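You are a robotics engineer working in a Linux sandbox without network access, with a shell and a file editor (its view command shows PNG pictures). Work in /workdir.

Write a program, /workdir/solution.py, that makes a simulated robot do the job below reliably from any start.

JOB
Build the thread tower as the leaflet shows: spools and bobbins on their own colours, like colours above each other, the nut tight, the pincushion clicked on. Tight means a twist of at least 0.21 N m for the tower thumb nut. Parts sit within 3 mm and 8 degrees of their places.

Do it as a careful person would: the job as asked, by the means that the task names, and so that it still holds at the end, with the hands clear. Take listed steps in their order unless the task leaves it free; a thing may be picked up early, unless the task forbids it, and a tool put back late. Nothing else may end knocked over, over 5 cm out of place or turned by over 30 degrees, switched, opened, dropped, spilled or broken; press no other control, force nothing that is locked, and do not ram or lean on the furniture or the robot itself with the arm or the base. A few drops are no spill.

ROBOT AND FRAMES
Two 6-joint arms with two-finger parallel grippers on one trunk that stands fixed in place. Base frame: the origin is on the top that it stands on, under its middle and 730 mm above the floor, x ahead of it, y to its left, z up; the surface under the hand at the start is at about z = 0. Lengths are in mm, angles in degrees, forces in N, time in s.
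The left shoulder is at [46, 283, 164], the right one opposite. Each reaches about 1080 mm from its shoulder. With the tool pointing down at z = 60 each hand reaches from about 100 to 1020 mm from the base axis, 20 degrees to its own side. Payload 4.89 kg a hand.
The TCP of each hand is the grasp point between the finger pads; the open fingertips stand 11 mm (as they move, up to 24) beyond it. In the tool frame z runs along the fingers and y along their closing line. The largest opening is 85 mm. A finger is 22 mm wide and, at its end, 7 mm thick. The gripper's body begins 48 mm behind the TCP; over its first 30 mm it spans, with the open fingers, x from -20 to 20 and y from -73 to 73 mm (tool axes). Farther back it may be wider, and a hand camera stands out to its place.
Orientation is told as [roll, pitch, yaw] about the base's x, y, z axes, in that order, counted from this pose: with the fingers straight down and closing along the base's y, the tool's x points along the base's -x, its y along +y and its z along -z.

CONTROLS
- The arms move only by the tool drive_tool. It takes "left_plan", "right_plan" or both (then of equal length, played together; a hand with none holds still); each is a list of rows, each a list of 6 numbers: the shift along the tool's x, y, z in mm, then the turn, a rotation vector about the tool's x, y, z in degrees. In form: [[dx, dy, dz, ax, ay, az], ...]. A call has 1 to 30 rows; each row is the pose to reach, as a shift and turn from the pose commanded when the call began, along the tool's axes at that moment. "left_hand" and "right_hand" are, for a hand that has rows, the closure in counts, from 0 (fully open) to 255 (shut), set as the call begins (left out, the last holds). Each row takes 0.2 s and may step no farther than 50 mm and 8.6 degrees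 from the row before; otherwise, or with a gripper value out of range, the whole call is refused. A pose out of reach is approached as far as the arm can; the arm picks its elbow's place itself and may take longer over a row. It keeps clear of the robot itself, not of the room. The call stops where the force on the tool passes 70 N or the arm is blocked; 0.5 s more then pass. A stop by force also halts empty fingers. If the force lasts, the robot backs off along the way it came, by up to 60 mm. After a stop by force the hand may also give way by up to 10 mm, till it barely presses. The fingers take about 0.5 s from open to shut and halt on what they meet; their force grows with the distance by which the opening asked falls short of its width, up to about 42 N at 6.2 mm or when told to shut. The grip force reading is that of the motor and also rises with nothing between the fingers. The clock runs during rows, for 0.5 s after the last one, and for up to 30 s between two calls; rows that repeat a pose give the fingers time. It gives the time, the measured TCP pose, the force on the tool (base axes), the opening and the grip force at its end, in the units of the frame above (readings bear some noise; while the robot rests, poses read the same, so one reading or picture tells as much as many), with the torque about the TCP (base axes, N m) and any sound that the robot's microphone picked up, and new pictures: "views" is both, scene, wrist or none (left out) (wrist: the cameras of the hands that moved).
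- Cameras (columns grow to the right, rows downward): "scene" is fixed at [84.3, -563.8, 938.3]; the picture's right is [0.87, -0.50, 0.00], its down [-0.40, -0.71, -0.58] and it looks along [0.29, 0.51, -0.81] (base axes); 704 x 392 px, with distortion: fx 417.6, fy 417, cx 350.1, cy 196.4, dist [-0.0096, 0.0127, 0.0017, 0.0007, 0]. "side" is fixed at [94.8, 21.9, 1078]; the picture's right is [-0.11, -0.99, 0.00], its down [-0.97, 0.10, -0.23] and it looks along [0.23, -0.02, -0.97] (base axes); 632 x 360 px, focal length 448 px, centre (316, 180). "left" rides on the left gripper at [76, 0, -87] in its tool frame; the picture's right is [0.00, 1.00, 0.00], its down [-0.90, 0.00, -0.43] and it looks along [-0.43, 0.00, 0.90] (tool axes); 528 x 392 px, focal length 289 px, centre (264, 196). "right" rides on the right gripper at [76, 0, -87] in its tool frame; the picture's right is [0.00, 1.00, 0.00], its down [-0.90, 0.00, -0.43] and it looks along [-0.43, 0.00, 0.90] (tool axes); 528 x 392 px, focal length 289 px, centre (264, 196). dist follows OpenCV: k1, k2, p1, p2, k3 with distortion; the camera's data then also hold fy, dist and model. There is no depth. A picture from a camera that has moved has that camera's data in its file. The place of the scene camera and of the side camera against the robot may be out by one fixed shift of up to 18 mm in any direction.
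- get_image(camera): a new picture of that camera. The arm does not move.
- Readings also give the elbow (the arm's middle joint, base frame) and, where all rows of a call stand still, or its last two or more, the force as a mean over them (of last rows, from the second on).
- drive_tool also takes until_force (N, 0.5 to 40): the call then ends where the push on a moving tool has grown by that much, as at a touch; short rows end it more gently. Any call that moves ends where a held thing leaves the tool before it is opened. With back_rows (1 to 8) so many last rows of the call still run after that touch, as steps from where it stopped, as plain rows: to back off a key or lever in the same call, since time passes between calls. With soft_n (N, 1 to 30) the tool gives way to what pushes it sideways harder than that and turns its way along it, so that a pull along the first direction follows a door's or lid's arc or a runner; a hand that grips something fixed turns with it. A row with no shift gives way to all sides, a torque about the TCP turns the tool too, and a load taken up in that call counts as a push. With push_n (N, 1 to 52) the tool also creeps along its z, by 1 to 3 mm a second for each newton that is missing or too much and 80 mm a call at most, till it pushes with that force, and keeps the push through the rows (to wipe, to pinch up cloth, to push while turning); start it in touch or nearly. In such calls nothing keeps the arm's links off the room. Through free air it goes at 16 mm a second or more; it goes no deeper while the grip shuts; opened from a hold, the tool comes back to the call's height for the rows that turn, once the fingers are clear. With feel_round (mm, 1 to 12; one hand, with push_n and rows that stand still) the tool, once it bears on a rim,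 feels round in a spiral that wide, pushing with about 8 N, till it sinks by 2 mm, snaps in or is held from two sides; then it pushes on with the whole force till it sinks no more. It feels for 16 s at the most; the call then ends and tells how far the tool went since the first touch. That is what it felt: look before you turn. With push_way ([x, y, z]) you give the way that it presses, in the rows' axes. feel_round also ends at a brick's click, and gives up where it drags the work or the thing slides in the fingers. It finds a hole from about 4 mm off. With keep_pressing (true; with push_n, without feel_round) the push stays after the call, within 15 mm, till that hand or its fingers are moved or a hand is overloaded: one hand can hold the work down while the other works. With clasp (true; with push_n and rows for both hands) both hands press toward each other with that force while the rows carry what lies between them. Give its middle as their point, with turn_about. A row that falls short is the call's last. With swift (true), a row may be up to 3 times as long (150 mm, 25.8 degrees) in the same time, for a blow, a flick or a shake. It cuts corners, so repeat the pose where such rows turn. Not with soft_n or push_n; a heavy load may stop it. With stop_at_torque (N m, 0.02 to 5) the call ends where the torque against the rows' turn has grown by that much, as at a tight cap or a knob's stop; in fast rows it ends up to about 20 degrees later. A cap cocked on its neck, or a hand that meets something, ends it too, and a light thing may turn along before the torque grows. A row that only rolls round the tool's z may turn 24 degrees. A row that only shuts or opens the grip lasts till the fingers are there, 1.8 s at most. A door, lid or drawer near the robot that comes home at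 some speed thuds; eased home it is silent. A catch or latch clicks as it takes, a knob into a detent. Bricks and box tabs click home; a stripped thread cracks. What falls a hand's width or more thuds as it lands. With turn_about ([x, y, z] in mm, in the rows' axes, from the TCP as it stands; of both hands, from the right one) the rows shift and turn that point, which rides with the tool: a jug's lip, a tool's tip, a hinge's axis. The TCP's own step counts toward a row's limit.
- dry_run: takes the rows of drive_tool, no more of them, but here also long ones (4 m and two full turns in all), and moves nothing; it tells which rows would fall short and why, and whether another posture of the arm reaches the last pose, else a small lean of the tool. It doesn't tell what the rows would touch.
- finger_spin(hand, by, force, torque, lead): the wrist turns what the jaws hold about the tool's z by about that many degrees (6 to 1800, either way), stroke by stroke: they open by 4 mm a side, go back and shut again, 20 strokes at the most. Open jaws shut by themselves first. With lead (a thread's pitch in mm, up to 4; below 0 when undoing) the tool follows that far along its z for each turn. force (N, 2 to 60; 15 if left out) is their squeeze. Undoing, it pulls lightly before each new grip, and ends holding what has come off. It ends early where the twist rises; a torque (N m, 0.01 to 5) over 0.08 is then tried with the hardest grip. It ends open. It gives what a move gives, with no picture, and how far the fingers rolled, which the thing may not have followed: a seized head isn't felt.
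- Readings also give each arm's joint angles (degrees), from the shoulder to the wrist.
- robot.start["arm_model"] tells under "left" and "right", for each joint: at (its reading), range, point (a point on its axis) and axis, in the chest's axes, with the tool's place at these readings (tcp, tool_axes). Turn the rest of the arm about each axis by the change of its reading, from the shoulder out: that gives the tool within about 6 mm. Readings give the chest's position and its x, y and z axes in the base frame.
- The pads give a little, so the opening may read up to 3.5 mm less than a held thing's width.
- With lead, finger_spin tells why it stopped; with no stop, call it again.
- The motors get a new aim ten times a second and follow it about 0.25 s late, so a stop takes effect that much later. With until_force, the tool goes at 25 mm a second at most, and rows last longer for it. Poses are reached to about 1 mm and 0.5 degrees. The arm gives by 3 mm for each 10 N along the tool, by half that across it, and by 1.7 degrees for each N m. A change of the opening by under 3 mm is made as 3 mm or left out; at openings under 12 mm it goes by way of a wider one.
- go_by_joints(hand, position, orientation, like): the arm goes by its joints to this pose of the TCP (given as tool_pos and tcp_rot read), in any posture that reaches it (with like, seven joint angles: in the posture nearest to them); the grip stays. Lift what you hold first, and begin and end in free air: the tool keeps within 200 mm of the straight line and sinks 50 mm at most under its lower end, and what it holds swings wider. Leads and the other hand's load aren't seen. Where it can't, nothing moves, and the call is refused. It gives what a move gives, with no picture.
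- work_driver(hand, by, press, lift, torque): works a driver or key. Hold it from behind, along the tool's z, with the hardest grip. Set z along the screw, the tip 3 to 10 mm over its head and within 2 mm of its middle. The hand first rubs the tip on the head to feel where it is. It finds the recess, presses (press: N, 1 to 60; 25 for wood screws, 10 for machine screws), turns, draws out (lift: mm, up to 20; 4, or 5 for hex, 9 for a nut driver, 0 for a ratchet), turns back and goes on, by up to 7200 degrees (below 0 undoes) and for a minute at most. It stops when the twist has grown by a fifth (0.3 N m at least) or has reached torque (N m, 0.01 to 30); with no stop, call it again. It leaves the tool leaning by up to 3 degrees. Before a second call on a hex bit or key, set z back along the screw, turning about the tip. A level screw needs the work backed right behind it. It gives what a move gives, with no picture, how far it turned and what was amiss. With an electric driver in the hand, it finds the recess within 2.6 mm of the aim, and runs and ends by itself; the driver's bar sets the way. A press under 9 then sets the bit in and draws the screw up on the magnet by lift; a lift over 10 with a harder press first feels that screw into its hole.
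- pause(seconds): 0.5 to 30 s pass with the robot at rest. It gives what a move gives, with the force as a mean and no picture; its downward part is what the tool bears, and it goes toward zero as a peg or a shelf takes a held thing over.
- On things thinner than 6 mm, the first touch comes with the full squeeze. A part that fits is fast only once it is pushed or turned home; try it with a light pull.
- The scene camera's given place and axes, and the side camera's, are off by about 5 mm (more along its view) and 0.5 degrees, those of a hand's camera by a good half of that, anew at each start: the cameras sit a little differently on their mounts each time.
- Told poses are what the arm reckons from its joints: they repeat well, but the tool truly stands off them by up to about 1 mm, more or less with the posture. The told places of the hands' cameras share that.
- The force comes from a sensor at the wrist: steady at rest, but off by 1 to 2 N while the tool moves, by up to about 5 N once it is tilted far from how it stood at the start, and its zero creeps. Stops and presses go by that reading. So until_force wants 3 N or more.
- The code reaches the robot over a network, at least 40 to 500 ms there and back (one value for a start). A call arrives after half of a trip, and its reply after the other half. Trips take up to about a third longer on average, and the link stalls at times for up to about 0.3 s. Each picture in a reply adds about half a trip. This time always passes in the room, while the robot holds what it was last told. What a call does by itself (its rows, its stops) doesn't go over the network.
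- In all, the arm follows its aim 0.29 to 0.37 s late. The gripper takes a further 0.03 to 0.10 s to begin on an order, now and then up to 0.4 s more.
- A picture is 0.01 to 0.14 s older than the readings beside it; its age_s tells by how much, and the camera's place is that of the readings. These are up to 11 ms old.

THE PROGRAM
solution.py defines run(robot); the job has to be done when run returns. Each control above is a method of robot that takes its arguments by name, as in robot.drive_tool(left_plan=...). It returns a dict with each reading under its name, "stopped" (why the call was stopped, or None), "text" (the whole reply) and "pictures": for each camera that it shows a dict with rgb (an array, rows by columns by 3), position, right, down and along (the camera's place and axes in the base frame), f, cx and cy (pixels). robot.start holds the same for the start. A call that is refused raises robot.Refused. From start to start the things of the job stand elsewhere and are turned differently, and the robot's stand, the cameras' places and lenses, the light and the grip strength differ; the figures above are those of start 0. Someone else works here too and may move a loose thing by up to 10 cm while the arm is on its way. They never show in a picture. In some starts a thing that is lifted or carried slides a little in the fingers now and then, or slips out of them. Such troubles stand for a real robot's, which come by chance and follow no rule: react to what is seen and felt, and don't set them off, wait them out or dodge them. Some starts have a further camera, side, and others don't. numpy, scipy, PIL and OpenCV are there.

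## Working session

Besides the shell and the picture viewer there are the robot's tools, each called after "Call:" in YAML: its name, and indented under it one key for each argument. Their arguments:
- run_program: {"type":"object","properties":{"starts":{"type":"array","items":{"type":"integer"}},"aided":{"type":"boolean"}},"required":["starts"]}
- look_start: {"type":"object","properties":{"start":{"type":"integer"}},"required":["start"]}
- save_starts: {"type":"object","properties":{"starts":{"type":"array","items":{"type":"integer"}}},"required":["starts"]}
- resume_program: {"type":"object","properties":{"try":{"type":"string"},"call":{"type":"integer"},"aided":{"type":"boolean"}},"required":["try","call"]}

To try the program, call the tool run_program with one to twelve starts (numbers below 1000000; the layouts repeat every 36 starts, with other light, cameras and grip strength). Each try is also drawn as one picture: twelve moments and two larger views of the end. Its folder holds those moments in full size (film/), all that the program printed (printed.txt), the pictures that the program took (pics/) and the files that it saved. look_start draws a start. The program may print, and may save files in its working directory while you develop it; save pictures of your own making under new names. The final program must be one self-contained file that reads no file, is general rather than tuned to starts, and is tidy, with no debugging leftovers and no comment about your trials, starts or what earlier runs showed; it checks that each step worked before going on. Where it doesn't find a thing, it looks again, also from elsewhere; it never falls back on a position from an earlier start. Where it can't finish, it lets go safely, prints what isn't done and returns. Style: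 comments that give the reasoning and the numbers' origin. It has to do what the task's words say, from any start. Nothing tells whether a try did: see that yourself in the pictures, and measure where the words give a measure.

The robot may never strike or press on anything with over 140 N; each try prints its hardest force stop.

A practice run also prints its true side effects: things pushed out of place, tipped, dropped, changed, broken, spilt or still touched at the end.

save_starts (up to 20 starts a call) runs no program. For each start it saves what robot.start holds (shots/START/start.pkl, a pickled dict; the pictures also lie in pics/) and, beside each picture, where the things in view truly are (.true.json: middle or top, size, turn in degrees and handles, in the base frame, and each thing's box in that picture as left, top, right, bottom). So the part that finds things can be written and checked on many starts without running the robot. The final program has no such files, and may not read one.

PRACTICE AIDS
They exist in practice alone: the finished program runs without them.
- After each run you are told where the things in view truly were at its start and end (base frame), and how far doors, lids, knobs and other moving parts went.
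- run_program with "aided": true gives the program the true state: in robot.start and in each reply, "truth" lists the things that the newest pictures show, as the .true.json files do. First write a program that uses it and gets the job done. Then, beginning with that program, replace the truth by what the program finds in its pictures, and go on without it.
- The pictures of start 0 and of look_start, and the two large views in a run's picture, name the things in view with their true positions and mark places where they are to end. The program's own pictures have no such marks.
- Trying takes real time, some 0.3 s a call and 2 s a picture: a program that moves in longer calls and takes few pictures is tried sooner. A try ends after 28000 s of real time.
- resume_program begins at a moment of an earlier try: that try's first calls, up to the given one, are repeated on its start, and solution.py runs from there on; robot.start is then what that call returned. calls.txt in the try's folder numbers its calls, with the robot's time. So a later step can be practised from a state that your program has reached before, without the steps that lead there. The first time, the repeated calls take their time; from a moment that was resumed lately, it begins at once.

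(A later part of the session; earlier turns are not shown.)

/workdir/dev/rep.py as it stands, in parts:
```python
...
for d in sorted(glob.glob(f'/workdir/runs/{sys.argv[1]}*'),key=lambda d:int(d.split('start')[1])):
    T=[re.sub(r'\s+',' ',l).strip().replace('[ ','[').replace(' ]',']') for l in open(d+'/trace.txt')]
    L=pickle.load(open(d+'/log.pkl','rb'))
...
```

Call:
run_program:
  starts: [110,111,112,113,118,119,120,121,123,126,148,154]

```text
start 110: the program ran to its end; ended at 1261 s after 607 calls; force stops 0; side effects: none; picture: runs/044_start110/film.png
truly, at the start (base frame, mm): thread tower base middle [308.0, -30.0, 93.0], turned -88.0 degrees; wooden spool middle [366.0, 260.0, 30.0], turned -8.0 degrees; matching bobbin middle [238.0, 260.0, 13.0], turned -90.0 degrees; wooden spool middle [488.0, 225.0, 23.0], turned -2.0 degrees; matching bobbin middle [318.0, 258.0, 13.0], turned 110.0 degrees; wooden spool middle [493.0, 294.0, 23.0], turned 112.0 degrees; matching bobbin middle [395.0, 194.0, 13.0], turned 20.0 degrees; wooden spool middle [312.0, 319.0, 30.0], turned -65.0 degrees; matching bobbin middle [348.0, 216.0, 13.0], turned -43.0 degrees; wooden spool middle [422.0, 260.0, 30.0], turned -90.0 degrees; matching bobbin middle [272.0, 196.0, 13.0], turned 3.0 degrees; wooden spool middle [477.0, 147.0, 23.0], turned -31.0 degrees; matching bobbin middle [435.0, 198.0, 13.0], turned -147.0 degrees; long column middle [381.0, 117.0, 39.0], turned -64.0 degrees; short column middle [329.0, 117.0, 21.0], turned 106.0 degrees; bobbin tier middle [412.0, -382.0, 20.0], turned -90.0 degrees
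truly, at the end (base frame, mm): thread tower base middle [308.0, -30.0, 93.0], turned -87.0 degrees; wooden spool middle [249.0, -66.0, 45.0], turned -8.0 degrees; matching bobbin middle [266.0, -56.0, 100.0], turned 155.0 degrees; wooden spool middle [311.0, -99.0, 45.0], turned 39.0 degrees; matching bobbin middle [309.0, -80.0, 100.0], turned 110.0 degrees; wooden spool middle [370.0, -62.0, 45.0], turned 112.0 degrees; matching bobbin middle [351.0, -53.0, 100.0], turned 105.0 degrees; wooden spool middle [367.0, 8.0, 45.0], turned -65.0 degrees; matching bobbin middle [349.0, -3.0, 100.0], turned 22.0 degrees; wooden spool middle [305.0, 40.0, 45.0], turned -89.0 degrees; matching bobbin middle [305.0, 20.0, 100.0], turned 1.0 degrees; wooden spool middle [245.0, 3.0, 45.0], turned -31.0 degrees; matching bobbin middle [263.0, -6.0, 100.0], turned 35.0 degrees; long column middle [307.0, -29.0, 54.0], turned -70.0 degrees; short column middle [308.0, -29.0, 126.0], turned 109.0 degrees; bobbin tier middle [307.0, -30.0, 99.0], turned -88.0 degrees
Trouble: the orange spool slipped out of the fingers.
Trouble: the short column has been moved.
The thread tower is built.

start 111: the program ran to its end; ended at 974 s after 525 calls; force stops 0; side effects: none; picture: runs/044_start111/film.png
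truly, at the start (base frame, mm): thread tower base middle [271.0, 9.0, 93.0], turned -95.0 degrees; wooden spool middle [285.0, 378.0, 30.0], turned -152.0 degrees; matching bobbin middle [247.0, 284.0, 13.0], turned -107.0 degrees; wooden spool middle [440.0, 344.0, 23.0], turned -44.0 degrees; matching bobbin middle [334.0, 330.0, 13.0], turned 86.0 degrees; wooden spool middle [372.0, 244.0, 30.0], turned -90.0 degrees; matching bobbin middle [227.0, 377.0, 13.0], turned -159.0 degrees; wooden spool middle [441.0, 267.0, 23.0], turned 110.0 degrees; matching bobbin middle [189.0, 228.0, 13.0], turned 30.0 degrees; wooden spool middle [372.0, 310.0, 30.0], turned -90.0 degrees; matching bobbin middle [442.0, 199.0, 6.0], turned -76.0 degrees; wooden spool middle [285.0, 237.0, 30.0], turned 68.0 degrees; matching bobbin middle [298.0, 304.0, 13.0], turned 78.0 degrees; long column middle [363.0, 194.0, 39.0], turned -120.0 degrees; short column middle [277.0, 180.0, 21.0], turned -99.0 degrees; bobbin tier middle [362.0, -332.0, 20.0], turned -90.0 degrees
truly, at the end (base frame, mm): thread tower base middle [271.0, 9.0, 93.0], turned -96.0 degrees; wooden spool middle [208.0, -20.0, 45.0], turned -152.0 degrees; matching bobbin middle [225.0, -11.0, 100.0], turned -159.0 degrees; wooden spool middle [265.0, -61.0, 45.0], turned -70.0 degrees; matching bobbin middle [266.0, -40.0, 100.0], turned 85.0 degrees; wooden spool middle [328.0, -32.0, 45.0], turned -90.0 degrees; matching bobbin middle [312.0, -20.0, 100.0], turned -154.0 degrees; wooden spool middle [335.0, 38.0, 45.0], turned 109.0 degrees; matching bobbin middle [317.0, 30.0, 100.0], turned 25.0 degrees; wooden spool middle [278.0, 79.0, 45.0], turned -90.0 degrees; matching bobbin middle [277.0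, 59.0, 100.0], turned -58.0 degrees; wooden spool middle [215.0, 50.0, 45.0], turned 69.0 degrees; matching bobbin middle [231.0, 39.0, 100.0], turned 47.0 degrees; long column middle [271.0, 9.0, 54.0], turned -121.0 degrees; short column middle [271.0, 9.0, 126.0], turned -104.0 degrees; bobbin tier middle [271.0, 10.0, 99.0], turned -96.0 degrees
The thread tower is built.

start 112: the program ran to its end; ended at 1126 s after 515 calls; force stops 0; side effects: none; picture: runs/044_start112/film.png
truly, at the start (base frame, mm): thread tower base middle [303.0, -26.0, 93.0], turned -91.0 degrees; wooden spool middle [342.0, 279.0, 30.0], turned -117.0 degrees; matching bobbin middle [238.0, 260.0, 13.0], turned -90.0 degrees; wooden spool middle [352.0, 333.0, 30.0], turned -67.0 degrees; matching bobbin middle [282.0, 285.0, 13.0], turned 29.0 degrees; wooden spool middle [493.0, 264.0, 23.0], turned 25.0 degrees; matching bobbin middle [238.0, 326.0, 13.0], turned -90.0 degrees; wooden spool middle [419.0, 254.0, 30.0], turned -136.0 degrees; matching bobbin middle [224.0, 155.0, 13.0], turned 159.0 degrees; wooden spool middle [432.0, 197.0, 30.0], turned 117.0 degrees; matching bobbin middle [238.0, 194.0, 13.0], turned -90.0 degrees; wooden spool middle [303.0, 191.0, 30.0], turned -75.0 degrees; matching bobbin middle [362.0, 201.0, 13.0], turned -115.0 degrees; long column middle [415.0, 132.0, 39.0], turned -90.0 degrees; short column middle [407.0, 339.0, 21.0], turned 141.0 degrees; bobbin tier middle [412.0, -382.0, 20.0], turned -90.0 degrees
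truly, at the end (base frame, mm): thread tower base middle [303.0, -26.0, 93.0], turned -91.0 degrees; wooden spool middle [243.0, -60.0, 45.0], turned -108.0 degrees; matching bobbin middle [259.0, -50.0, 100.0], turned 150.0 degrees; wooden spool middle [302.0, -96.0, 45.0], turned -65.0 degrees; matching bobbin middle [302.0, -76.0, 100.0], turned 27.0 degrees; wooden spool middle [363.0, -62.0, 45.0], turned 20.0 degrees; matching bobbin middle [346.0, -52.0, 100.0], turned -96.0 degrees; wooden spool middle [364.0, 8.0, 45.0], turned -136.0 degrees; matching bobbin middle [348.0, -2.0, 100.0], turned 27.0 degrees; wooden spool middle [305.0, 44.0, 45.0], turned 116.0 degrees; matching bobbin middle [304.0, 24.0, 100.0], turned -42.0 degrees; wooden spool middle [243.0, 9.0, 45.0], turned -69.0 degrees; matching bobbin middle [260.0, 0.0, 100.0], turned -114.0 degrees; long column middle [303.0, -27.0, 54.0], turned -98.0 degrees; short column middle [304.0, -26.0, 126.0], turned 140.0 degrees; bobbin tier middle [303.0, -26.0, 99.0], turned -91.0 degrees
Trouble: the jaws didn't get hold of the thimble tier.
The thread tower is built.

start 113: the program ran to its end; ended at 1108 s after 620 calls; force stops 0; side effects: none; picture: runs/044_start113/film.png
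truly, at the start (base frame, mm): thread tower base middle [310.0, 71.0, 93.0], turned -92.0 degrees; wooden spool middle [491.0, 267.0, 23.0], turned -130.0 degrees; matching bobbin middle [485.0, 329.0, 6.0], turned 172.0 degrees; wooden spool middle [320.0, 428.0, 30.0], turned -17.0 degrees; matching bobbin middle [224.0, 250.0, 13.0], turned 177.0 degrees; wooden spool middle [416.0, 426.0, 30.0], turned -151.0 degrees; matching bobbin middle [287.0, 370.0, 13.0], turned 50.0 degrees; wooden spool middle [492.0, 425.0, 23.0], turned 104.0 degrees; matching bobbin middle [296.0, 294.0, 13.0], turned -90.0 degrees; wooden spool middle [422.0, 360.0, 30.0], turned -90.0 degrees; matching bobbin middle [260.0, 418.0, 13.0], turned -33.0 degrees; wooden spool middle [358.0, 294.0, 30.0], turned -90.0 degrees; matching bobbin middle [289.0, 260.0, 13.0], turned -95.0 degrees; long column middle [415.0, 232.0, 39.0], turned -90.0 degrees; short column middle [370.0, 226.0, 21.0], turned -77.0 degrees; bobbin tier middle [412.0, -282.0, 20.0], turned -90.0 degrees
truly, at the end (base frame, mm): thread tower base middle [310.0, 71.0, 93.0], turned -92.0 degrees; wooden spool middle [249.0, 38.0, 45.0], turned -126.0 degrees; matching bobbin middle [266.0, 47.0, 100.0], turned 65.0 degrees; wooden spool middle [307.0, 1.0, 45.0], turned -17.0 degrees; matching bobbin middle [308.0, 21.0, 100.0], turned 118.0 degrees; wooden spool middle [370.0, 34.0, 45.0], turned -143.0 degrees; matching bobbin middle [352.0, 44.0, 100.0], turned 49.0 degrees; wooden spool middle [372.0, 104.0, 45.0], turned 104.0 degrees; matching bobbin middle [354.0, 94.0, 100.0], turned -90.0 degrees; wooden spool middle [312.0, 141.0, 45.0], turned -90.0 degrees; matching bobbin middle [312.0,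 121.0, 100.0], turned 18.0 degrees; wooden spool middle [251.0, 107.0, 45.0], turned -100.0 degrees; matching bobbin middle [268.0, 97.0, 100.0], turned -167.0 degrees; long column middle [310.0, 71.0, 54.0], turned -92.0 degrees; short column middle [310.0, 71.0, 126.0], turned -80.0 degrees; bobbin tier middle [310.0, 71.0, 99.0], turned -92.0 degrees
Trouble: the red spool slipped out of the fingers.
Trouble: the blue spool slipped out of the fingers.
The thread tower is built.

start 118: the program ran to its end; ended at 918 s after 511 calls; force stops 0; side effects: none; picture: runs/044_start118/film.png
truly, at the start (base frame, mm): thread tower base middle [316.0, -32.0, 93.0], turned -85.0 degrees; wooden spool middle [282.0, 206.0, 30.0], turned -176.0 degrees; matching bobbin middle [277.0, 152.0, 13.0], turned 168.0 degrees; wooden spool middle [287.0, 286.0, 30.0], turned -172.0 degrees; matching bobbin middle [296.0, 246.0, 13.0], turned -87.0 degrees; wooden spool middle [492.0, 285.0, 23.0], turned 82.0 degrees; matching bobbin middle [225.0, 254.0, 13.0], turned 35.0 degrees; wooden spool middle [343.0, 276.0, 30.0], turned -89.0 degrees; matching bobbin middle [493.0, 156.0, 6.0], turned 38.0 degrees; wooden spool middle [422.0, 260.0, 30.0], turned -90.0 degrees; matching bobbin middle [393.0, 320.0, 13.0], turned -115.0 degrees; wooden spool middle [405.0, 199.0, 30.0], turned 82.0 degrees; matching bobbin middle [556.0, 102.0, 6.0], turned 120.0 degrees; long column middle [389.0, 141.0, 39.0], turned -155.0 degrees; short column middle [342.0, 132.0, 21.0], turned -90.0 degrees; bobbin tier middle [412.0, -382.0, 20.0], turned -90.0 degrees
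truly, at the end (base frame, mm): thread tower base middle [316.0, -32.0, 93.0], turned -85.0 degrees; wooden spool middle [259.0, -72.0, 45.0], turned -176.0 degrees; matching bobbin middle [275.0, -60.0, 100.0], turned 131.0 degrees; wooden spool middle [323.0, -102.0, 45.0], turned -174.0 degrees; matching bobbin middle [321.0, -82.0, 100.0], turned -87.0 degrees; wooden spool middle [380.0, -62.0, 45.0], turned 82.0 degrees; matching bobbin middle [361.0, -53.0, 100.0], turned 40.0 degrees; wooden spool middle [373.0, 8.0, 45.0], turned -103.0 degrees; matching bobbin middle [357.0, -3.0, 100.0], turned 37.0 degrees; wooden spool middle [310.0, 37.0, 45.0], turned -90.0 degrees; matching bobbin middle [312.0, 17.0, 100.0], turned -116.0 degrees; wooden spool middle [252.0, -3.0, 45.0], turned 81.0 degrees; matching bobbin middle [271.0, -11.0, 100.0], turned 119.0 degrees; long column middle [316.0, -32.0, 54.0], turned -156.0 degrees; short column middle [316.0, -33.0, 126.0], turned -88.0 degrees; bobbin tier middle [316.0, -32.0, 99.0], turned -85.0 degrees
The thread tower is built.

start 119: the program ran to its end; ended at 974 s after 544 calls; force stops 0; side effects: none; picture: runs/044_start119/film.png
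truly, at the start (base frame, mm): thread tower base middle [298.0, 16.0, 93.0], turned 81.0 degrees; wooden spool middle [358.0, 390.0, 30.0], turned -90.0 degrees; matching bobbin middle [174.0, 324.0, 13.0], turned -90.0 degrees; wooden spool middle [303.0, 376.0, 30.0], turned 157.0 degrees; matching bobbin middle [293.0, 240.0, 13.0], turned 149.0 degrees; wooden spool middle [358.0, 258.0, 30.0], turned -90.0 degrees; matching bobbin middle [174.0, 390.0, 13.0], turned -90.0 degrees; wooden spool middle [294.0, 324.0, 30.0], turned -90.0 degrees; matching bobbin middle [423.0, 296.0, 6.0], turned -9.0 degrees; wooden spool middle [346.0, 310.0, 30.0], turned 57.0 degrees; matching bobbin middle [413.0, 239.0, 6.0], turned -2.0 degrees; wooden spool middle [225.0, 272.0, 30.0], turned -152.0 degrees; matching bobbin middle [432.0, 376.0, 6.0], turned -113.0 degrees; long column middle [362.0, 184.0, 39.0], turned -114.0 degrees; short column middle [278.0, 196.0, 21.0], turned -90.0 degrees; bobbin tier middle [362.0, -332.0, 20.0], turned -90.0 degrees
truly, at the end (base frame, mm): thread tower base middle [298.0, 16.0, 93.0], turned 81.0 degrees; wooden spool middle [363.0, 41.0, 45.0], turned -89.0 degrees; matching bobbin middle [344.0, 33.0, 100.0], turned -100.0 degrees; wooden spool middle [308.0, 85.0, 45.0], turned 158.0 degrees; matching bobbin middle [306.0, 65.0, 100.0], turned -171.0 degrees; wooden spool middle [243.0, 60.0, 45.0], turned -90.0 degrees; matching bobbin middle [259.0, 47.0, 100.0], turned -8.0 degrees; wooden spool middle [233.0, -9.0, 45.0], turned -90.0 degrees; matching bobbin middle [251.0, -2.0, 100.0], turned -115.0 degrees; wooden spool middle [287.0, -53.0, 45.0], turned 53.0 degrees; matching bobbin middle [290.0, -34.0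, 100.0], turned -66.0 degrees; wooden spool middle [352.0, -28.0, 45.0], turned -153.0 degrees; matching bobbin middle [337.0, -16.0, 100.0], turned -113.0 degrees; long column middle [297.0, 16.0, 54.0], turned -113.0 degrees; short column middle [298.0, 16.0, 126.0], turned -73.0 degrees; bobbin tier middle [298.0, 16.0, 99.0], turned 81.0 degrees
Trouble: the short column has been moved.
The thread tower is built.

start 120: the program ran to its end; ended at 1016 s after 528 calls; force stops 0; side effects: none; picture: runs/044_start120/film.png
truly, at the start (base frame, mm): thread tower base middle [224.0, -89.0, 93.0], turned 3.0 degrees; wooden spool middle [397.0, 283.0, 30.0], turned 68.0 degrees; matching bobbin middle [221.0, 234.0, 13.0], turned 17.0 degrees; wooden spool middle [486.0, 224.0, 23.0], turned 85.0 degrees; matching bobbin middle [296.0, 210.0, 13.0], turned -90.0 degrees; wooden spool middle [422.0, 144.0, 30.0], turned -90.0 degrees; matching bobbin middle [238.0, 276.0, 13.0], turned -90.0 degrees; wooden spool middle [489.0, 123.0, 23.0], turned -106.0 degrees; matching bobbin middle [282.0, 170.0, 13.0], turned 139.0 degrees; wooden spool middle [360.0, 136.0, 30.0], turned 28.0 degrees; matching bobbin middle [408.0, 221.0, 13.0], turned 104.0 degrees; wooden spool middle [340.0, 193.0, 30.0], turned -32.0 degrees; matching bobbin middle [296.0, 276.0, 13.0], turned -90.0 degrees; long column middle [415.0, 82.0, 39.0], turned -90.0 degrees; short column middle [362.0, 67.0, 21.0], turned 19.0 degrees; bobbin tier middle [356.0, -439.0, 20.0], turned 79.0 degrees
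truly, at the end (base frame, mm): thread tower base middle [223.0, -89.0, 93.0], turned 3.0 degrees; wooden spool middle [261.0, -148.0, 45.0], turned 68.0 degrees; matching bobbin middle [249.0, -132.0, 100.0], turned -10.0 degrees; wooden spool middle [293.0, -86.0, 45.0], turned 60.0 degrees; matching bobbin middle [273.0, -88.0, 100.0], turned -92.0 degrees; wooden spool middle [255.0, -27.0, 45.0], turned -95.0 degrees; matching bobbin middle [246.0, -45.0, 100.0], turned -61.0 degrees; wooden spool middle [185.0, -31.0, 45.0], turned -106.0 degrees; matching bobbin middle [197.0, -47.0, 100.0], turned 85.0 degrees; wooden spool middle [154.0, -92.0, 45.0], turned 28.0 degrees; matching bobbin middle [173.0, -91.0, 100.0], turned 105.0 degrees; wooden spool middle [191.0, -151.0, 45.0], turned -30.0 degrees; matching bobbin middle [200.0, -133.0, 100.0], turned -88.0 degrees; long column middle [224.0, -90.0, 54.0], turned -82.0 degrees; short column middle [223.0, -89.0, 126.0], turned 17.0 degrees; bobbin tier middle [223.0, -89.0, 99.0], turned 2.0 degrees
Trouble: the jaws didn't get hold of the short column.
The thread tower is built.

start 121: the program ran to its end; ended at 1310 s after 574 calls; force stops 0; side effects: none; picture: runs/044_start121/film.png
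truly, at the start (base frame, mm): thread tower base middle [336.0, -42.0, 93.0], turned 5.0 degrees; wooden spool middle [416.0, 296.0, 30.0], turned 167.0 degrees; matching bobbin middle [332.0, 270.0, 13.0], turned 4.0 degrees; wooden spool middle [310.0, 322.0, 30.0], turned 26.0 degrees; matching bobbin middle [296.0, 260.0, 13.0], turned -90.0 degrees; wooden spool middle [422.0, 194.0, 30.0], turned -90.0 degrees; matching bobbin middle [483.0, 258.0, 6.0], turned 121.0 degrees; wooden spool middle [378.0, 248.0, 30.0], turned 2.0 degrees; matching bobbin middle [296.0, 194.0, 13.0], turned -90.0 degrees; wooden spool middle [250.0, 322.0, 30.0], turned 130.0 degrees; matching bobbin middle [355.0, 205.0, 13.0], turned 145.0 degrees; wooden spool middle [489.0, 159.0, 23.0], turned 94.0 degrees; matching bobbin middle [343.0, 165.0, 13.0], turned 21.0 degrees; long column middle [415.0, 132.0, 39.0], turned -90.0 degrees; short column middle [310.0, 124.0, 21.0], turned 81.0 degrees; bobbin tier middle [412.0, -382.0, 20.0], turned -90.0 degrees
truly, at the end (base frame, mm): thread tower base middle [336.0, -42.0, 93.0], turned 4.0 degrees; wooden spool middle [376.0, -99.0, 45.0], turned 167.0 degrees; matching bobbin middle [364.0, -83.0, 100.0], turned 5.0 degrees; wooden spool middle [407.0, -36.0, 45.0], turned 24.0 degrees; matching bobbin middle [387.0, -38.0, 100.0], turned -85.0 degrees; wooden spool middle [367.0, 22.0, 45.0], turned -111.0 degrees; matching bobbin middle [358.0, 2.0, 100.0], turned 144.0 degrees; wooden spool middle [296.0, 16.0, 45.0], turned 1.0 degrees; matching bobbin middle [308.0, 0.0, 100.0], turned -91.0 degrees; wooden spool middle [266.0, -47.0, 45.0], turned 55.0 degrees; matching bobbin middle [287.0, -45.0, 100.0],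 turned 146.0 degrees; wooden spool middle [306.0, -104.0, 45.0], turned 89.0 degrees; matching bobbin middle [314.0, -87.0, 100.0], turned 26.0 degrees; long column middle [337.0, -41.0, 54.0], turned -85.0 degrees; short column middle [337.0, -41.0, 126.0], turned 82.0 degrees; bobbin tier middle [337.0, -42.0, 99.0], turned 4.0 degrees
Trouble: the bobbin tier has been moved.
Trouble: the thimble tier slipped out of the fingers.
The thread tower is built.

start 123: the program ran to its end; ended at 1013 s after 536 calls; force stops 0; side effects: none; picture: runs/044_start123/film.png
truly, at the start (base frame, mm): thread tower base middle [320.0, -76.0, 93.0], turned -89.0 degrees; wooden spool middle [472.0, 251.0, 23.0], turned 93.0 degrees; matching bobbin middle [238.0, 210.0, 13.0], turned -90.0 degrees; wooden spool middle [387.0, 266.0, 30.0], turned -57.0 degrees; matching bobbin middle [426.0, 147.0, 13.0], turned 14.0 degrees; wooden spool middle [377.0, 152.0, 30.0], turned -88.0 degrees; matching bobbin middle [238.0, 276.0, 13.0], turned -90.0 degrees; wooden spool middle [486.0, 188.0, 23.0], turned 11.0 degrees; matching bobbin middle [288.0, 173.0, 13.0], turned -84.0 degrees; wooden spool middle [422.0, 210.0, 30.0], turned -90.0 degrees; matching bobbin middle [223.0, 170.0, 13.0], turned 18.0 degrees; wooden spool middle [489.0, 132.0, 23.0], turned 56.0 degrees; matching bobbin middle [296.0, 276.0, 13.0], turned -90.0 degrees; long column middle [411.0, 93.0, 39.0], turned -166.0 degrees; short column middle [306.0, 87.0, 21.0], turned 76.0 degrees; bobbin tier middle [412.0, -432.0, 20.0], turned -90.0 degrees
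truly, at the end (base frame, mm): thread tower base middle [320.0, -76.0, 93.0], turned -89.0 degrees; wooden spool middle [259.0, -112.0, 45.0], turned 97.0 degrees; matching bobbin middle [277.0, -102.0, 100.0], turned -101.0 degrees; wooden spool middle [321.0, -146.0, 45.0], turned -57.0 degrees; matching bobbin middle [320.0, -126.0, 100.0], turned -41.0 degrees; wooden spool middle [381.0, -111.0, 45.0], turned -88.0 degrees; matching bobbin middle [362.0, -101.0, 100.0], turned -91.0 degrees; wooden spool middle [379.0, -41.0, 45.0], turned 11.0 degrees; matching bobbin middle [362.0, -51.0, 100.0], turned -92.0 degrees; wooden spool middle [318.0, -6.0, 45.0], turned -90.0 degrees; matching bobbin middle [319.0, -26.0, 100.0], turned -58.0 degrees; wooden spool middle [258.0, -42.0, 45.0], turned 47.0 degrees; matching bobbin middle [276.0, -51.0, 100.0], turned -155.0 degrees; long column middle [319.0, -76.0, 54.0], turned -166.0 degrees; short column middle [320.0, -77.0, 126.0], turned 76.0 degrees; bobbin tier middle [319.0, -76.0, 99.0], turned -90.0 degrees
Trouble: the thimble has been moved.
The thread tower is built.

start 126: the program ran to its end; ended at 931 s after 500 calls; force stops 0; side effects: none; picture: runs/044_start126/film.png
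truly, at the start (base frame, mm): thread tower base middle [277.0, -33.0, 93.0], turned -2.0 degrees; wooden spool middle [412.0, 327.0, 30.0], turned 102.0 degrees; matching bobbin middle [228.0, 239.0, 13.0], turned -45.0 degrees; wooden spool middle [236.0, 298.0, 30.0], turned 112.0 degrees; matching bobbin middle [279.0, 154.0, 13.0], turned -115.0 degrees; wooden spool middle [289.0, 265.0, 30.0], turned -18.0 degrees; matching bobbin middle [292.0, 334.0, 13.0], turned -162.0 degrees; wooden spool middle [358.0, 260.0, 30.0], turned -90.0 degrees; matching bobbin middle [484.0, 211.0, 6.0], turned -94.0 degrees; wooden spool middle [422.0, 238.0, 30.0], turned 176.0 degrees; matching bobbin middle [359.0, 209.0, 13.0], turned -151.0 degrees; wooden spool middle [300.0, 198.0, 30.0], turned -5.0 degrees; matching bobbin middle [483.0, 288.0, 6.0], turned 119.0 degrees; long column middle [415.0, 132.0, 39.0], turned -90.0 degrees; short column middle [358.0, 125.0, 21.0], turned 15.0 degrees; bobbin tier middle [412.0, -382.0, 20.0], turned -90.0 degrees
truly, at the end (base frame, mm): thread tower base middle [277.0, -33.0, 93.0], turned -2.0 degrees; wooden spool middle [309.0, -95.0, 45.0], turned 104.0 degrees; matching bobbin middle [300.0, -78.0, 100.0], turned -71.0 degrees; wooden spool middle [347.0, -36.0, 45.0], turned 114.0 degrees; matching bobbin middle [327.0, -36.0, 100.0], turned -86.0 degrees; wooden spool middle [314.0, 26.0, 45.0], turned -18.0 degrees; matching bobbin middle [305.0, 9.0, 100.0], turned -163.0 degrees; wooden spool middle [244.0, 28.0, 45.0], turned -90.0 degrees; matching bobbin middle [254.0, 11.0, 100.0], turned -129.0 degrees; wooden spool middle [207.0, -30.0, 45.0], turned 175.0 degrees; matching bobbin middle [227.0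, -30.0, 100.0], turned -151.0 degrees; wooden spool middle [239.0, -92.0, 45.0], turned -5.0 degrees; matching bobbin middle [250.0, -75.0, 100.0], turned 33.0 degrees; long column middle [277.0, -33.0, 54.0], turned -93.0 degrees; short column middle [277.0, -33.0, 126.0], turned 15.0 degrees; bobbin tier middle [277.0, -33.0, 99.0], turned -3.0 degrees
The thread tower is built.

start 148: the program ran to its end; ended at 961 s after 502 calls; force stops 0; side effects: none; picture: runs/044_start148/film.png
truly, at the start (base frame, mm): thread tower base middle [303.0, -26.0, 93.0], turned -91.0 degrees; wooden spool middle [342.0, 279.0, 30.0], turned -117.0 degrees; matching bobbin middle [238.0, 260.0, 13.0], turned -90.0 degrees; wooden spool middle [352.0, 333.0, 30.0], turned -67.0 degrees; matching bobbin middle [282.0, 285.0, 13.0], turned 29.0 degrees; wooden spool middle [493.0, 264.0, 23.0], turned 25.0 degrees; matching bobbin middle [238.0, 326.0, 13.0], turned -90.0 degrees; wooden spool middle [419.0, 254.0, 30.0], turned -136.0 degrees; matching bobbin middle [224.0, 155.0, 13.0], turned 159.0 degrees; wooden spool middle [432.0, 197.0, 30.0], turned 117.0 degrees; matching bobbin middle [238.0, 194.0, 13.0], turned -90.0 degrees; wooden spool middle [303.0, 191.0, 30.0], turned -75.0 degrees; matching bobbin middle [362.0, 201.0, 13.0], turned -115.0 degrees; long column middle [415.0, 132.0, 39.0], turned -90.0 degrees; short column middle [407.0, 339.0, 21.0], turned 141.0 degrees; bobbin tier middle [412.0, -382.0, 20.0], turned -90.0 degrees
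truly, at the end (base frame, mm): thread tower base middle [303.0, -26.0, 93.0], turned -91.0 degrees; wooden spool middle [242.0, -61.0, 45.0], turned -115.0 degrees; matching bobbin middle [259.0, -51.0, 100.0], turned 150.0 degrees; wooden spool middle [302.0, -96.0, 45.0], turned -65.0 degrees; matching bobbin middle [302.0, -76.0, 100.0], turned 27.0 degrees; wooden spool middle [363.0, -63.0, 45.0], turned 25.0 degrees; matching bobbin middle [346.0, -52.0, 100.0], turned -96.0 degrees; wooden spool middle [364.0, 7.0, 45.0], turned -136.0 degrees; matching bobbin middle [347.0, -1.0, 100.0], turned 26.0 degrees; wooden spool middle [303.0, 43.0, 45.0], turned 116.0 degrees; matching bobbin middle [303.0, 24.0, 100.0], turned -35.0 degrees; wooden spool middle [243.0, 9.0, 45.0], turned -70.0 degrees; matching bobbin middle [261.0, -1.0, 100.0], turned -113.0 degrees; long column middle [303.0, -27.0, 54.0], turned -98.0 degrees; short column middle [303.0, -26.0, 126.0], turned 140.0 degrees; bobbin tier middle [303.0, -26.0, 99.0], turned -91.0 degrees
The thread tower is built.

start 154: the program ran to its end; ended at 948 s after 501 calls; force stops 0; side effects: none; picture: runs/044_start154/film.png
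truly, at the start (base frame, mm): thread tower base middle [316.0, -32.0, 93.0], turned -85.0 degrees; wooden spool middle [282.0, 206.0, 30.0], turned -175.0 degrees; matching bobbin middle [277.0, 152.0, 13.0], turned 168.0 degrees; wooden spool middle [287.0, 286.0, 30.0], turned -172.0 degrees; matching bobbin middle [296.0, 246.0, 13.0], turned -87.0 degrees; wooden spool middle [492.0, 286.0, 23.0], turned 82.0 degrees; matching bobbin middle [225.0, 254.0, 13.0], turned 35.0 degrees; wooden spool middle [343.0, 276.0, 30.0], turned -89.0 degrees; matching bobbin middle [493.0, 156.0, 6.0], turned 38.0 degrees; wooden spool middle [422.0, 260.0, 30.0], turned -90.0 degrees; matching bobbin middle [393.0, 320.0, 13.0], turned -114.0 degrees; wooden spool middle [405.0, 199.0, 30.0], turned 82.0 degrees; matching bobbin middle [556.0, 102.0, 6.0], turned 120.0 degrees; long column middle [389.0, 141.0, 39.0], turned -155.0 degrees; short column middle [342.0, 132.0, 21.0], turned -90.0 degrees; bobbin tier middle [412.0, -382.0, 20.0], turned -90.0 degrees
truly, at the end (base frame, mm): thread tower base middle [225.0, -46.0, 93.0], turned -84.0 degrees; wooden spool middle [169.0, -87.0, 45.0], turned -175.0 degrees; matching bobbin middle [185.0, -76.0, 100.0], turned 157.0 degrees; wooden spool middle [233.0, -116.0, 45.0], turned -172.0 degrees; matching bobbin middle [230.0, -96.0, 100.0], turned -87.0 degrees; wooden spool middle [289.0, -75.0, 45.0], turned 82.0 degrees; matching bobbin middle [271.0, -67.0, 100.0], turned 45.0 degrees; wooden spool middle [282.0, -5.0, 45.0], turned -103.0 degrees; matching bobbin middle [265.0, -17.0, 100.0], turned 37.0 degrees; wooden spool middle [218.0, 23.0, 45.0], turned -90.0 degrees; matching bobbin middle [220.0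, 3.0, 100.0], turned -117.0 degrees; wooden spool middle [162.0, -18.0, 45.0], turned 82.0 degrees; matching bobbin middle [180.0, -26.0, 100.0], turned 118.0 degrees; long column middle [226.0, -46.0, 54.0], turned -155.0 degrees; short column middle [225.0, -47.0, 126.0], turned -87.0 degrees; bobbin tier middle [225.0, -47.0, 99.0], turned -84.0 degrees
The thread tower is built.
```

```bash
cd /workdir && python3 dev/rep.py 044 pics 2>&1 | cut -c1-220; grep -H "true up" runs/044*/trace.txt | sed 's/runs\///; s/\/trace.txt//' | cut -c1-150; cat dev/rep.py
```

```text
044_start110 | review 0.57 minshown 1.08 64 | seat 0.66 tower 0.68 true 0.60 | twist ['', '', '', 'row 13'] | heard [(80, 'thud'), (586, 'snap')] | pushed 25 felt [] dry 0 ['cpu', '46.65']
      143.4 #82 TROUBLE the orange spool slipped out of the fingers
      181.0 #101 inspect spool [511.92 201.01 16.] guess 0.77/90 ['0.79/90', '0.23/0', '0.22/0'] ['0.82/90', '0.23/1', '0.57/102', '0.56/77', '0.37/49'] [0.03 -0.28 0.] conv 0.14
      321.6 #176 put down [392. 303.38 30.58 -45. 55.] tilt 1
      343.1 #188 inspect spool [385.78 309.76 30.43] guess 0.00/1 ['0.85/0', '0.33/90'] ['0.85/0', '0.31/92'] [-0.05 0.68 -0.43] conv 0.20
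      536.6 #295 TROUBLE the short column has been moved
      571.6 #313 inspect short column [339.15 170.7 21.] guess 0.90/0 ['0.89/0', '0.44/90'] ['0.89/0', '0.45/90'] [0.14 -0.04 0.] conv 0.24
      880.6 #480 hold thumb nut [1.66 1.07 -2.94] [-0. 0. -0.] q 0.56 shown 0.94 | stayed 0.62
      1128.2 #535 hold thimble [0.61 0.41 -0.06] [0. 0. -0.] q 0.56 shown 0.86 | stayed 0.61
044_start111 | review 0.56 minshown 1.08 64 | seat 0.61 tower 0.66 true 0.59 | twist ['', '', '', 'row 11'] | heard [(504, 'snap')] | pushed 13 felt ['#345'] dry 4 ['cpu', '32.83']
      805.3 #418 doubt thumb nut [-1.1 -1.15 0.] q 0.69 shown 0.75
      169.5 #112 hold blue spool [1.95 -0.36 -3.84] [0. 0. 0.] q 0.58 shown 0.87 | stayed 0.76
      375.9 #239 hold green bobbin [4.42 -0.91 -6.8] [0. -0. -0.] q 0.58 shown 0.84 | stayed 0.66
      612.2 #388 hold thumb nut [4.23 -1.53 -6.17] [-0. 0. 0.] q 0.46 shown 0.83 | stayed 0.7
      886.6 #471 hold thimble [-3.81 -0.56 -6.] [-0. 0. -0.] q 0.59 shown 0.92 | stayed 0.35
044_start112 | review 0.53 minshown 1.10 64 | seat 0.66 tower 0.67 true 0.60 | twist ['', '', '', 'row 13'] | heard [(494, 'snap')] | pushed 1 felt [] dry 0 ['cpu', '32.57']
      623.3 #330 TROUBLE the jaws didn't get hold of the thimble tier
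      659.5 #349 inspect thimble tier [299.95 -261.64 16.5] guess 0.82/0 ['0.77/0'] ['0.77/0', '0.77/0'] [-0.2 -0.18 0.] conv 0.12
      358.9 #190 hold bobbin tier [-0.14 -0.38 1.41] [0. -0. 0.09] q 0.93 shown 0.65 | stayed 0.77
      1021.5 #461 hold thimble [4.52 0.19 -5.9] [-0. -0. -0.] q 0.59 shown 1.00 | stayed 0.85
044_start113 | review 0.60 minshown 1.06 64 | seat 0.66 tower 0.72 true 0.61 | twist ['', '', '', 'row 10'] | heard [(599, 'snap')] | pushed 15 felt [] dry 0 ['cpu', '54.46']
      89.9 #63 TROUBLE the red spool slipped out of the fingers
      102.6 #72 gone red bobbin [-0.77 1.66 0.] q 0.12 shown 3.00
      123.0 #82 inspect spool [474.69 329.48 16.] guess 0.83/90 ['0.81/90', '0.26/0', '0.25/0'] ['0.84/90', '0.31/5', '0.27/2', '0.38/47'] [-0.28 0.09 0.] conv 0.16
      141.2 #91 inspect bobbin [488.62 397.65 10.3] guess 0.54/90 ['0.93/0', '0.57/90', '0.26/90'] ['0.94/2', '0.54/93', '0.28/93', '0.79/176', '0.73/30'] [-0.06 3.1 -4.45] conv 0.28
      179.0 #116 TROUBLE the blue spool slipped out of the fingers
      213.1 #135 inspect spool [426.39 359.6 30.] guess 0.81/0 ['0.82/0', '0.35/90', '0.32/90'] ['0.82/0', '0.30/52'] [-0.24 0.31 0.] conv 0.17
      331.2 #208 put down [370. 300.88 26.93 0. 0.] tilt 90
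      347.5 #220 inspect spool [363.41 300.73 23.09] guess 0.00/90 ['0.88/90', '0.23/0', '0.20/0'] ['0.90/91', '0.20/2', '0.61/79', '0.51/106', '0.36/50'] [0.47 0.45 -0.09] conv 0.23
      365.6 #229 put down [390. 320.88 30.51 -0. 65.] tilt 1
      383.2 #241 inspect spool [388.75 320.84 30.74] guess 0.00/1 ['0.88/0', '0.38/90'] ['0.90/1', '0.36/92', '0.33/74'] [-0.36 0.35 -0.74] conv 0.23
044_start118 | review 0.60 minshown 1.10 64 | seat 0.58 tower 0.66 true 0.60 | twist ['', '', '', '', 'row 7 '] | heard [(490, 'snap')] | pushed 11 felt [] dry 0 ['cpu', '31.59']
      809.5 #442 hold thimble [8.87 0. -2.92] [-0. 0. -0.] q 0.53 shown 1.00 | stayed 0.7
      835.0 #458 hold thimble [2.87 -0.62 -5.06] [0. -0. -0.] q 0.50 shown 0.94 | stayed 0.79
      879.1 #486 hold pincushion [0.66 -1.15 -0.78] [0. -0. -0.] q 0.59 shown 0.86 | stayed 0.64
044_start119 | review 0.57 minshown 1.02 64 | seat 0.63 tower 0.70 true 0.59 | twist ['', '', '', 'row 7 '] | heard [(523, 'snap')] | pushed 13 felt [] dry 11 ['cpu', '37.7']
      367.7 #237 TROUBLE the short column has been moved
      396.5 #255 inspect short column [200.82 253.99 21.] guess 0.91/0 ['0.82/0', '0.41/90'] [] [0.78 0.78 0.] conv 0.17
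      308.0 #198 hold bobbin tier [-0.66 0.94 1.34] [0. -0. 0.08] q 0.96 shown 0.70 | stayed 0.79
044_start120 | review 0.49 minshown 1.10 64 | seat 0.65 tower 0.64 true 0.54 | twist ['', '', '', 'row 12'] | heard [(507, 'snap')] | pushed 5 felt [] dry 0 ['cpu', '35.82']
      535.2 #328 TROUBLE the jaws didn't get hold of the short column
      569.6 #347 inspect short column [405.6 99.3 21.] guess 0.93/0 ['0.91/0', '0.48/90'] ['0.91/1'] [-0.01 0.14 0.] conv 0.26
      623.4 #378 true up 1.0 -0.9 q 0.54
      319.2 #195 hold bobbin tier [-4. 0.25 0.07] [0. 0. 0.81] q 0.39 shown 0.72 | stayed 0.9
      616.2 #374 hold thimble tier [-2.65 0.34 0.21] [-0. -0. -1.27] q 0.52 shown 0.88 | stayed 0.53
044_start121 | review 0.52 minshown 1.06 64 | seat 0.67 tower 0.66 true 0.71 | twist ['', '', '', 'row 18'] | heard [(553, 'snap')] | pushed 10 felt ['#165', '#230'] dry 0 ['cpu', '35.91']
      369.4 #184 TROUBLE the bobbin tier has been moved
      407.8 #203 inspect bobbin tier [399.86 -355.68 20.] guess 0.94/0 ['0.93/0'] ['0.94/0', '0.94/0'] [-0.16 -0.21 0.] conv 0.28
      560.4 #270 doubt green bobbin [-0.31 1.79 0.] q 0.60 shown 0.67
      779.5 #384 TROUBLE the thimble tier slipped out of the fingers
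      817.9 #403 inspect thimble tier [273.71 -246.16 16.5] guess 0.83/0 ['0.78/0'] ['0.80/0', '0.80/0'] [0.23 -0.01 0.] conv 0.13
      450.2 #224 hold bobbin tier [3.11 1.01 -3.39] [0. -0. -0.57] q 0.87 shown 0.69 | stayed 0.37
      687.2 #337 hold red bobbin [5.62 0.5 -6.75] [-0. 0. 0.] q 0.59 shown 0.88 | stayed 0.81
      1155.4 #499 hold thimble [-0.33 0.64 -1.84] [-0. 0. -0.] q 0.72 shown 0.80 | stayed 0.56
      1193.5 #517 hold thimble [1.77 1.14 -0.92] [-0. 0. -0.] q 0.86 shown 1.00 | stayed 0.33
044_start123 | review 0.50 minshown 1.10 64 | seat 0.60 tower 0.60 true 0.54 | twist ['', '', '', 'row 6 '] | heard [(515, 'snap')] | pushed 5 felt [] dry 0 ['cpu', '42.84']
      328.7 #204 true up 2.1 -2.2 q 0.78
      562.2 #354 true up 1.1 -1.3 q 0.54
      828.7 #431 TROUBLE the thimble has been moved
      869.8 #451 inspect thimble [421.62 119.26 18.] guess 0.57/0 ['0.71/0', '0.43/180', '0.34/97'] ['0.69/1', '0.71/10'] [0.04 0.05 0.] conv 0.26
044_start126 | review 0.61 minshown 1.06 64 | seat 0.59 tower 0.73 true 0.66 | twist ['', '', '', 'row 12'] | heard [(479, 'snap')] | pushed 5 felt [] dry 0 ['cpu', '31.02']
      504.9 #328 hold short column [2.2 -0.25 -3.79] [-0. 0. -0.] q 0.57 shown 0.75 | stayed 0.65
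      587.1 #376 hold thumb nut [3.8 -0.2 -5.76] [-0. -0. -0.] q 0.46 shown 0.94 | stayed 0.69
      819.0 #430 hold thimble [8.26 0.34 -1.87] [0. 0. -0.] q 0.58 shown 1.00 | stayed 0.73
      845.3 #447 hold thimble [-1.28 0.1 -2.99] [-0. -0. -0.] q 0.93 shown 0.71 | stayed 0.17
044_start148 | review 0.53 minshown 1.10 64 | seat 0.71 tower 0.63 true 0.57 | twist ['', '', '', 'row 11'] | heard [(481, 'snap')] | pushed 8 felt [] dry 0 ['cpu', '31.07']
      568.8 #350 true up 2.7 -2.6 q 0.57
044_start154 | review 0.60 minshown 1.10 64 | seat 0.64 tower 0.64 true 0.58 | twist ['', '', '', 'row 13'] | heard [(480, 'snap')] | pushed 3 felt [] dry 0 ['cpu', '30.22']
      525.1 #330 hold short column [-0.87 -0.29 -0.07] [0. -0. 0.] q 0.59 shown 0.85 | stayed 0.57
      861.5 #448 hold thimble [-8.98 0.75 -5.01] [0. -0. -0.] q 0.45 shown 1.00 | stayed 0.55
044_start110: 520.2 #286 true up -0.1 0.0 q 0.85 
044_start110: 830.5 #455 true up 0.6 -0.4 q 0.60 
044_start111: 330.2 #209 true up -0.0 0.3 q 0.80 
044_start111: 568.3 #362 true up 0.4 -0.1 q 0.59 
044_start112: 369.4 #194 true up -0.0 0.0 q 0.76 
044_start112: 685.2 #363 true up -1.7 2.0 q 0.60 
044_start113: 510.0 #320 true up 0.4 -0.3 q 0.84 
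044_start113: 728.1 #466 true up 0.5 -0.3 q 0.61 
044_start118: 314.3 #208 true up 1.2 -1.0 q 0.78 
044_start118: 530.8 #356 true up 0.8 -1.2 q 0.60 
044_start119: 327.1 #211 true up -0.0 -0.2 q 0.86 
044_start119: 596.2 #396 true up 0.3 -0.1 q 0.59 
044_start120: 330.3 #200 true up -0.1 0.1 q 0.83 
044_start120: 623.4 #378 true up 1.0 -0.9 q 0.54 
044_start121: 486.1 #231 true up 0.2 -0.1 q 0.85 
044_start121: 841.5 #415 true up -0.5 0.5 q 0.71 
044_start123: 328.7 #204 true up 2.1 -2.2 q 0.78 
044_start123: 562.2 #354 true up 1.1 -1.3 q 0.54 
044_start126: 314.5 #200 true up -0.0 0.2 q 0.85 
044_start126: 540.9 #349 true up 1.3 -1.4 q 0.66 
044_start148: 334.9 #206 true up -0.2 0.0 q 0.81 
044_start148: 568.8 #350 true up 2.7 -2.6 q 0.57 
044_start154: 337.6 #207 true up -0.2 0.1 q 0.81 
044_start154: 562.1 #351 true up 1.1 -1.2 q 0.58 
# rep.py RUN [pics]: one compact block a start, from trace.txt and log.pkl
import sys,glob,re,pickle,numpy as np,cv2
ims=[]
for d in sorted(glob.glob(f'/workdir/runs/{sys.argv[1]}*'),key=lambda d:int(d.split('start')[1])):
    T=[re.sub(r'\s+',' ',l).strip().replace('[ ','[').replace(' ]',']') for l in open(d+'/trace.txt')]
    L=pickle.load(open(d+'/log.pkl','rb'))
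    q=lambda l:float(re.search(r' q (-?[\d.]+)',l).group(1)); sh=lambda l:float(re.search(r'shown ([\d.]+)',l).group(1))
    sel=lambda w:[l for l in T if len(l.split())>2 and l.split()[2]==w]
    mn=lambda w:'%s %.2f'%(w,min(map(q,sel(w)),default=9))
    heard=[(i,o['heard']) for i,(n,k,o) in enumerate(L) if isinstance(o,dict) and o.get('heard')]
    tw=[(o['stopped'] or '-')[11:17] for n,k,o in L if 'stop_at_torque' in k]
    print(d[14:],'|',mn('review'),'minshown %.2f'%min(map(sh,sel('review')),default=9),len(sel('review')),'|',mn('seat'),mn('tower'),mn('true'),'| twist',tw,'| heard',heard,'| pushed',len(sel('pushed')),'felt',[l.split()[1] for l in sel('felt')],'dry',len(sel('dry')),T[-1].split()[-2:])
    for l in T:
        w=l.split()[2] if len(l.split())>2 else ''
        if w in ('TROUBLE','CRASH','doubt','gone','put','inspect','bad') or w=='true' and (abs(float(l.split()[4]))>2 or q(l)<.55): print('     ',l[:150 if w!='inspect' else 210])
    H=sel('hold')
    for a,b in zip(H[::2],H[1::2]):
        if q(b)-q(a)>0.13 or q(b)<0.6: print('     ',b[:130],'| stayed',q(a))
    if len(sys.argv)>2:
        P=[o for n,k,o in L if isinstance(o,dict) and o.get('pictures')]
        base=[l for l in sel('base')][-1]; c=np.array([float(x) for x in re.search(r'\[(.*?)\]',base).group(1).split()])+[0,0,105]
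        for o in (P[-6],P[-4]):
            p=list(o['pictures'].values())[0]; v=np.array([p['right'],p['down'],p['along']])@(c-p['position']); u=v[:2]/v[2]*p['f']+[p['cx'],p['cy']]; k=100/(105*p['f']/v[2])
            im=cv2.warpAffine(np.array(p['rgb']),np.array([[-k,0,100+k*u[0]],[0,-k,100+k*u[1]]]),(200,200),flags=cv2.INTER_CUBIC)[...,::-1].copy()
            cv2.putText(im,d.split('start')[1],(3,14),0,.5,(255,0,255),2); ims.append(im)
if ims:
    n=min(8,len(ims)); ims+=[ims[0]*0]*(-len(ims)%n); cv2.imwrite('/workdir/tmp/a.png',np.vstack([np.hstack(ims[i:i+n]) for i in range(0,len(ims),n)]))
```

View /workdir/tmp/a.png

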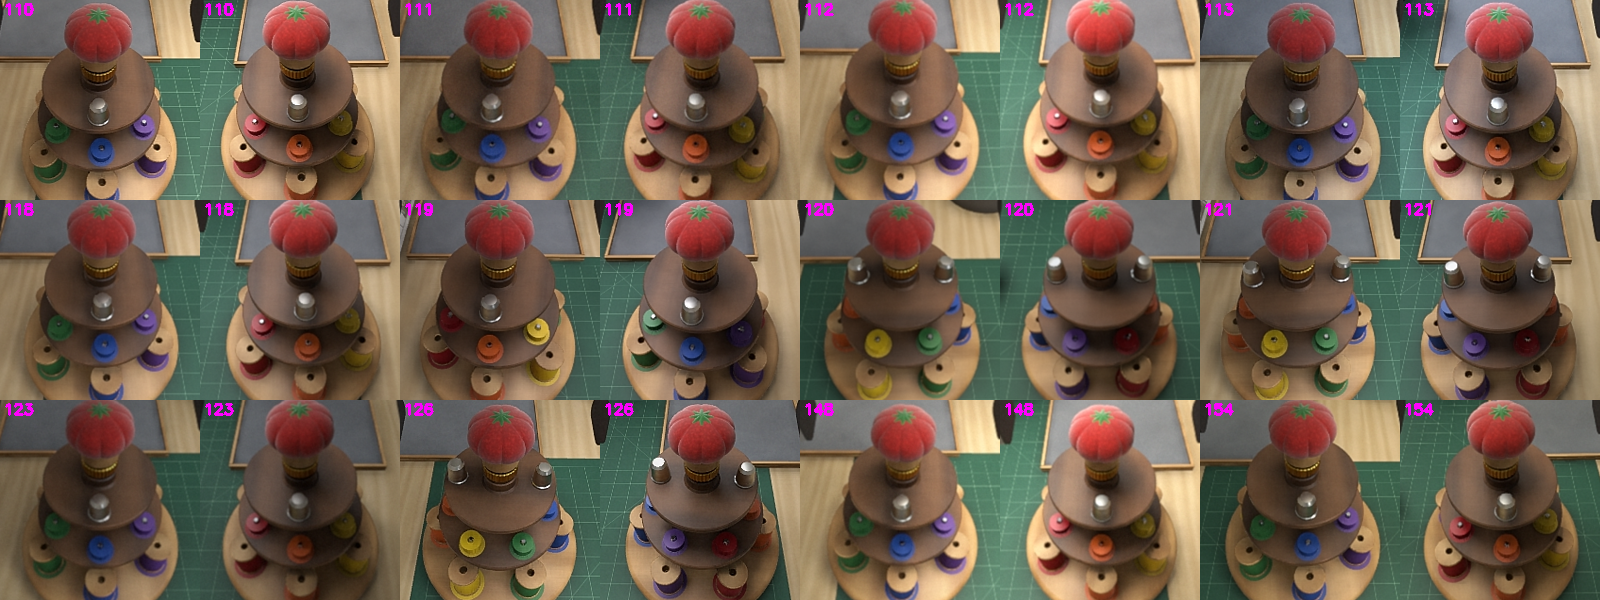

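```bash
cd /workdir && cp -r src tmp/src_v9; grep -E " base | tower " runs/044_start154/trace.txt | head -6 | cut -c1-160; cat dev/ends.py; ls runs/044_start154 runs/044_start154/film; ls runs/044_start154/pics | tail -8; ls runs/044_start154/pics | wc -l
```

```text
  26.6 #18 base right [314.31 -33.03   0.  ] 95.47 0.47 [0. 0. 0.]
  43.6 #30 base right [223.6 -47.4   0. ] -23.89 0.92 [-0.55 -2.6  -1.02]
  82.9 #56 base left [224.44 -46.98   0.  ] -84.17 0.92 [-1.12  0.5  -2.78]
 115.8 #78 tower [0.53 0.35 0.11] -0.28 q 0.87 shown 0.54 
 115.8 #78   storey base [0. 0. 0.] -0.01 q 0.88 shown 0.54 
 140.6 #93 tower [ 0.13 -0.05  0.29] -0.01 q 0.64 shown 0.79 
import cv2,numpy as np,glob,sys
ims=[]
for d in sorted(glob.glob(f'/workdir/runs/{sys.argv[1]}_*')):
    f=sorted(glob.glob(d+'/film/*s.png')); a,b=[cv2.imread(x)[22:378] for x in (f[0],f[-1])]
    im=cv2.resize(np.hstack([a,b]),None,fx=0.6,fy=0.6,interpolation=cv2.INTER_AREA); cv2.putText(im,d.split('start')[-1],(3,16),0,0.6,(255,0,255),2); ims.append(im)
ims+=[ims[0]*0]*(len(ims)%2)
cv2.imwrite('/workdir/tmp/b.png',np.vstack([np.hstack(ims[i:i+2]) for i in range(0,len(ims),2)]))
runs/044_start154:
calls.txt
film
film.png
log.pkl
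pics
printed.txt
solution.py
trace.txt

runs/044_start154/film:
00_0s.png
01_38s.png
02_75s.png
03_103s.png
04_146s.png
05_207s.png
06_295s.png
07_404s.png
08_554s.png
09_685s.png
10_829s.png
11_948s.png
548_right.json
548_right.png
551_right.json
551_right.png
554_left.json
554_left.png
555_right.json
555_right.png
226
```

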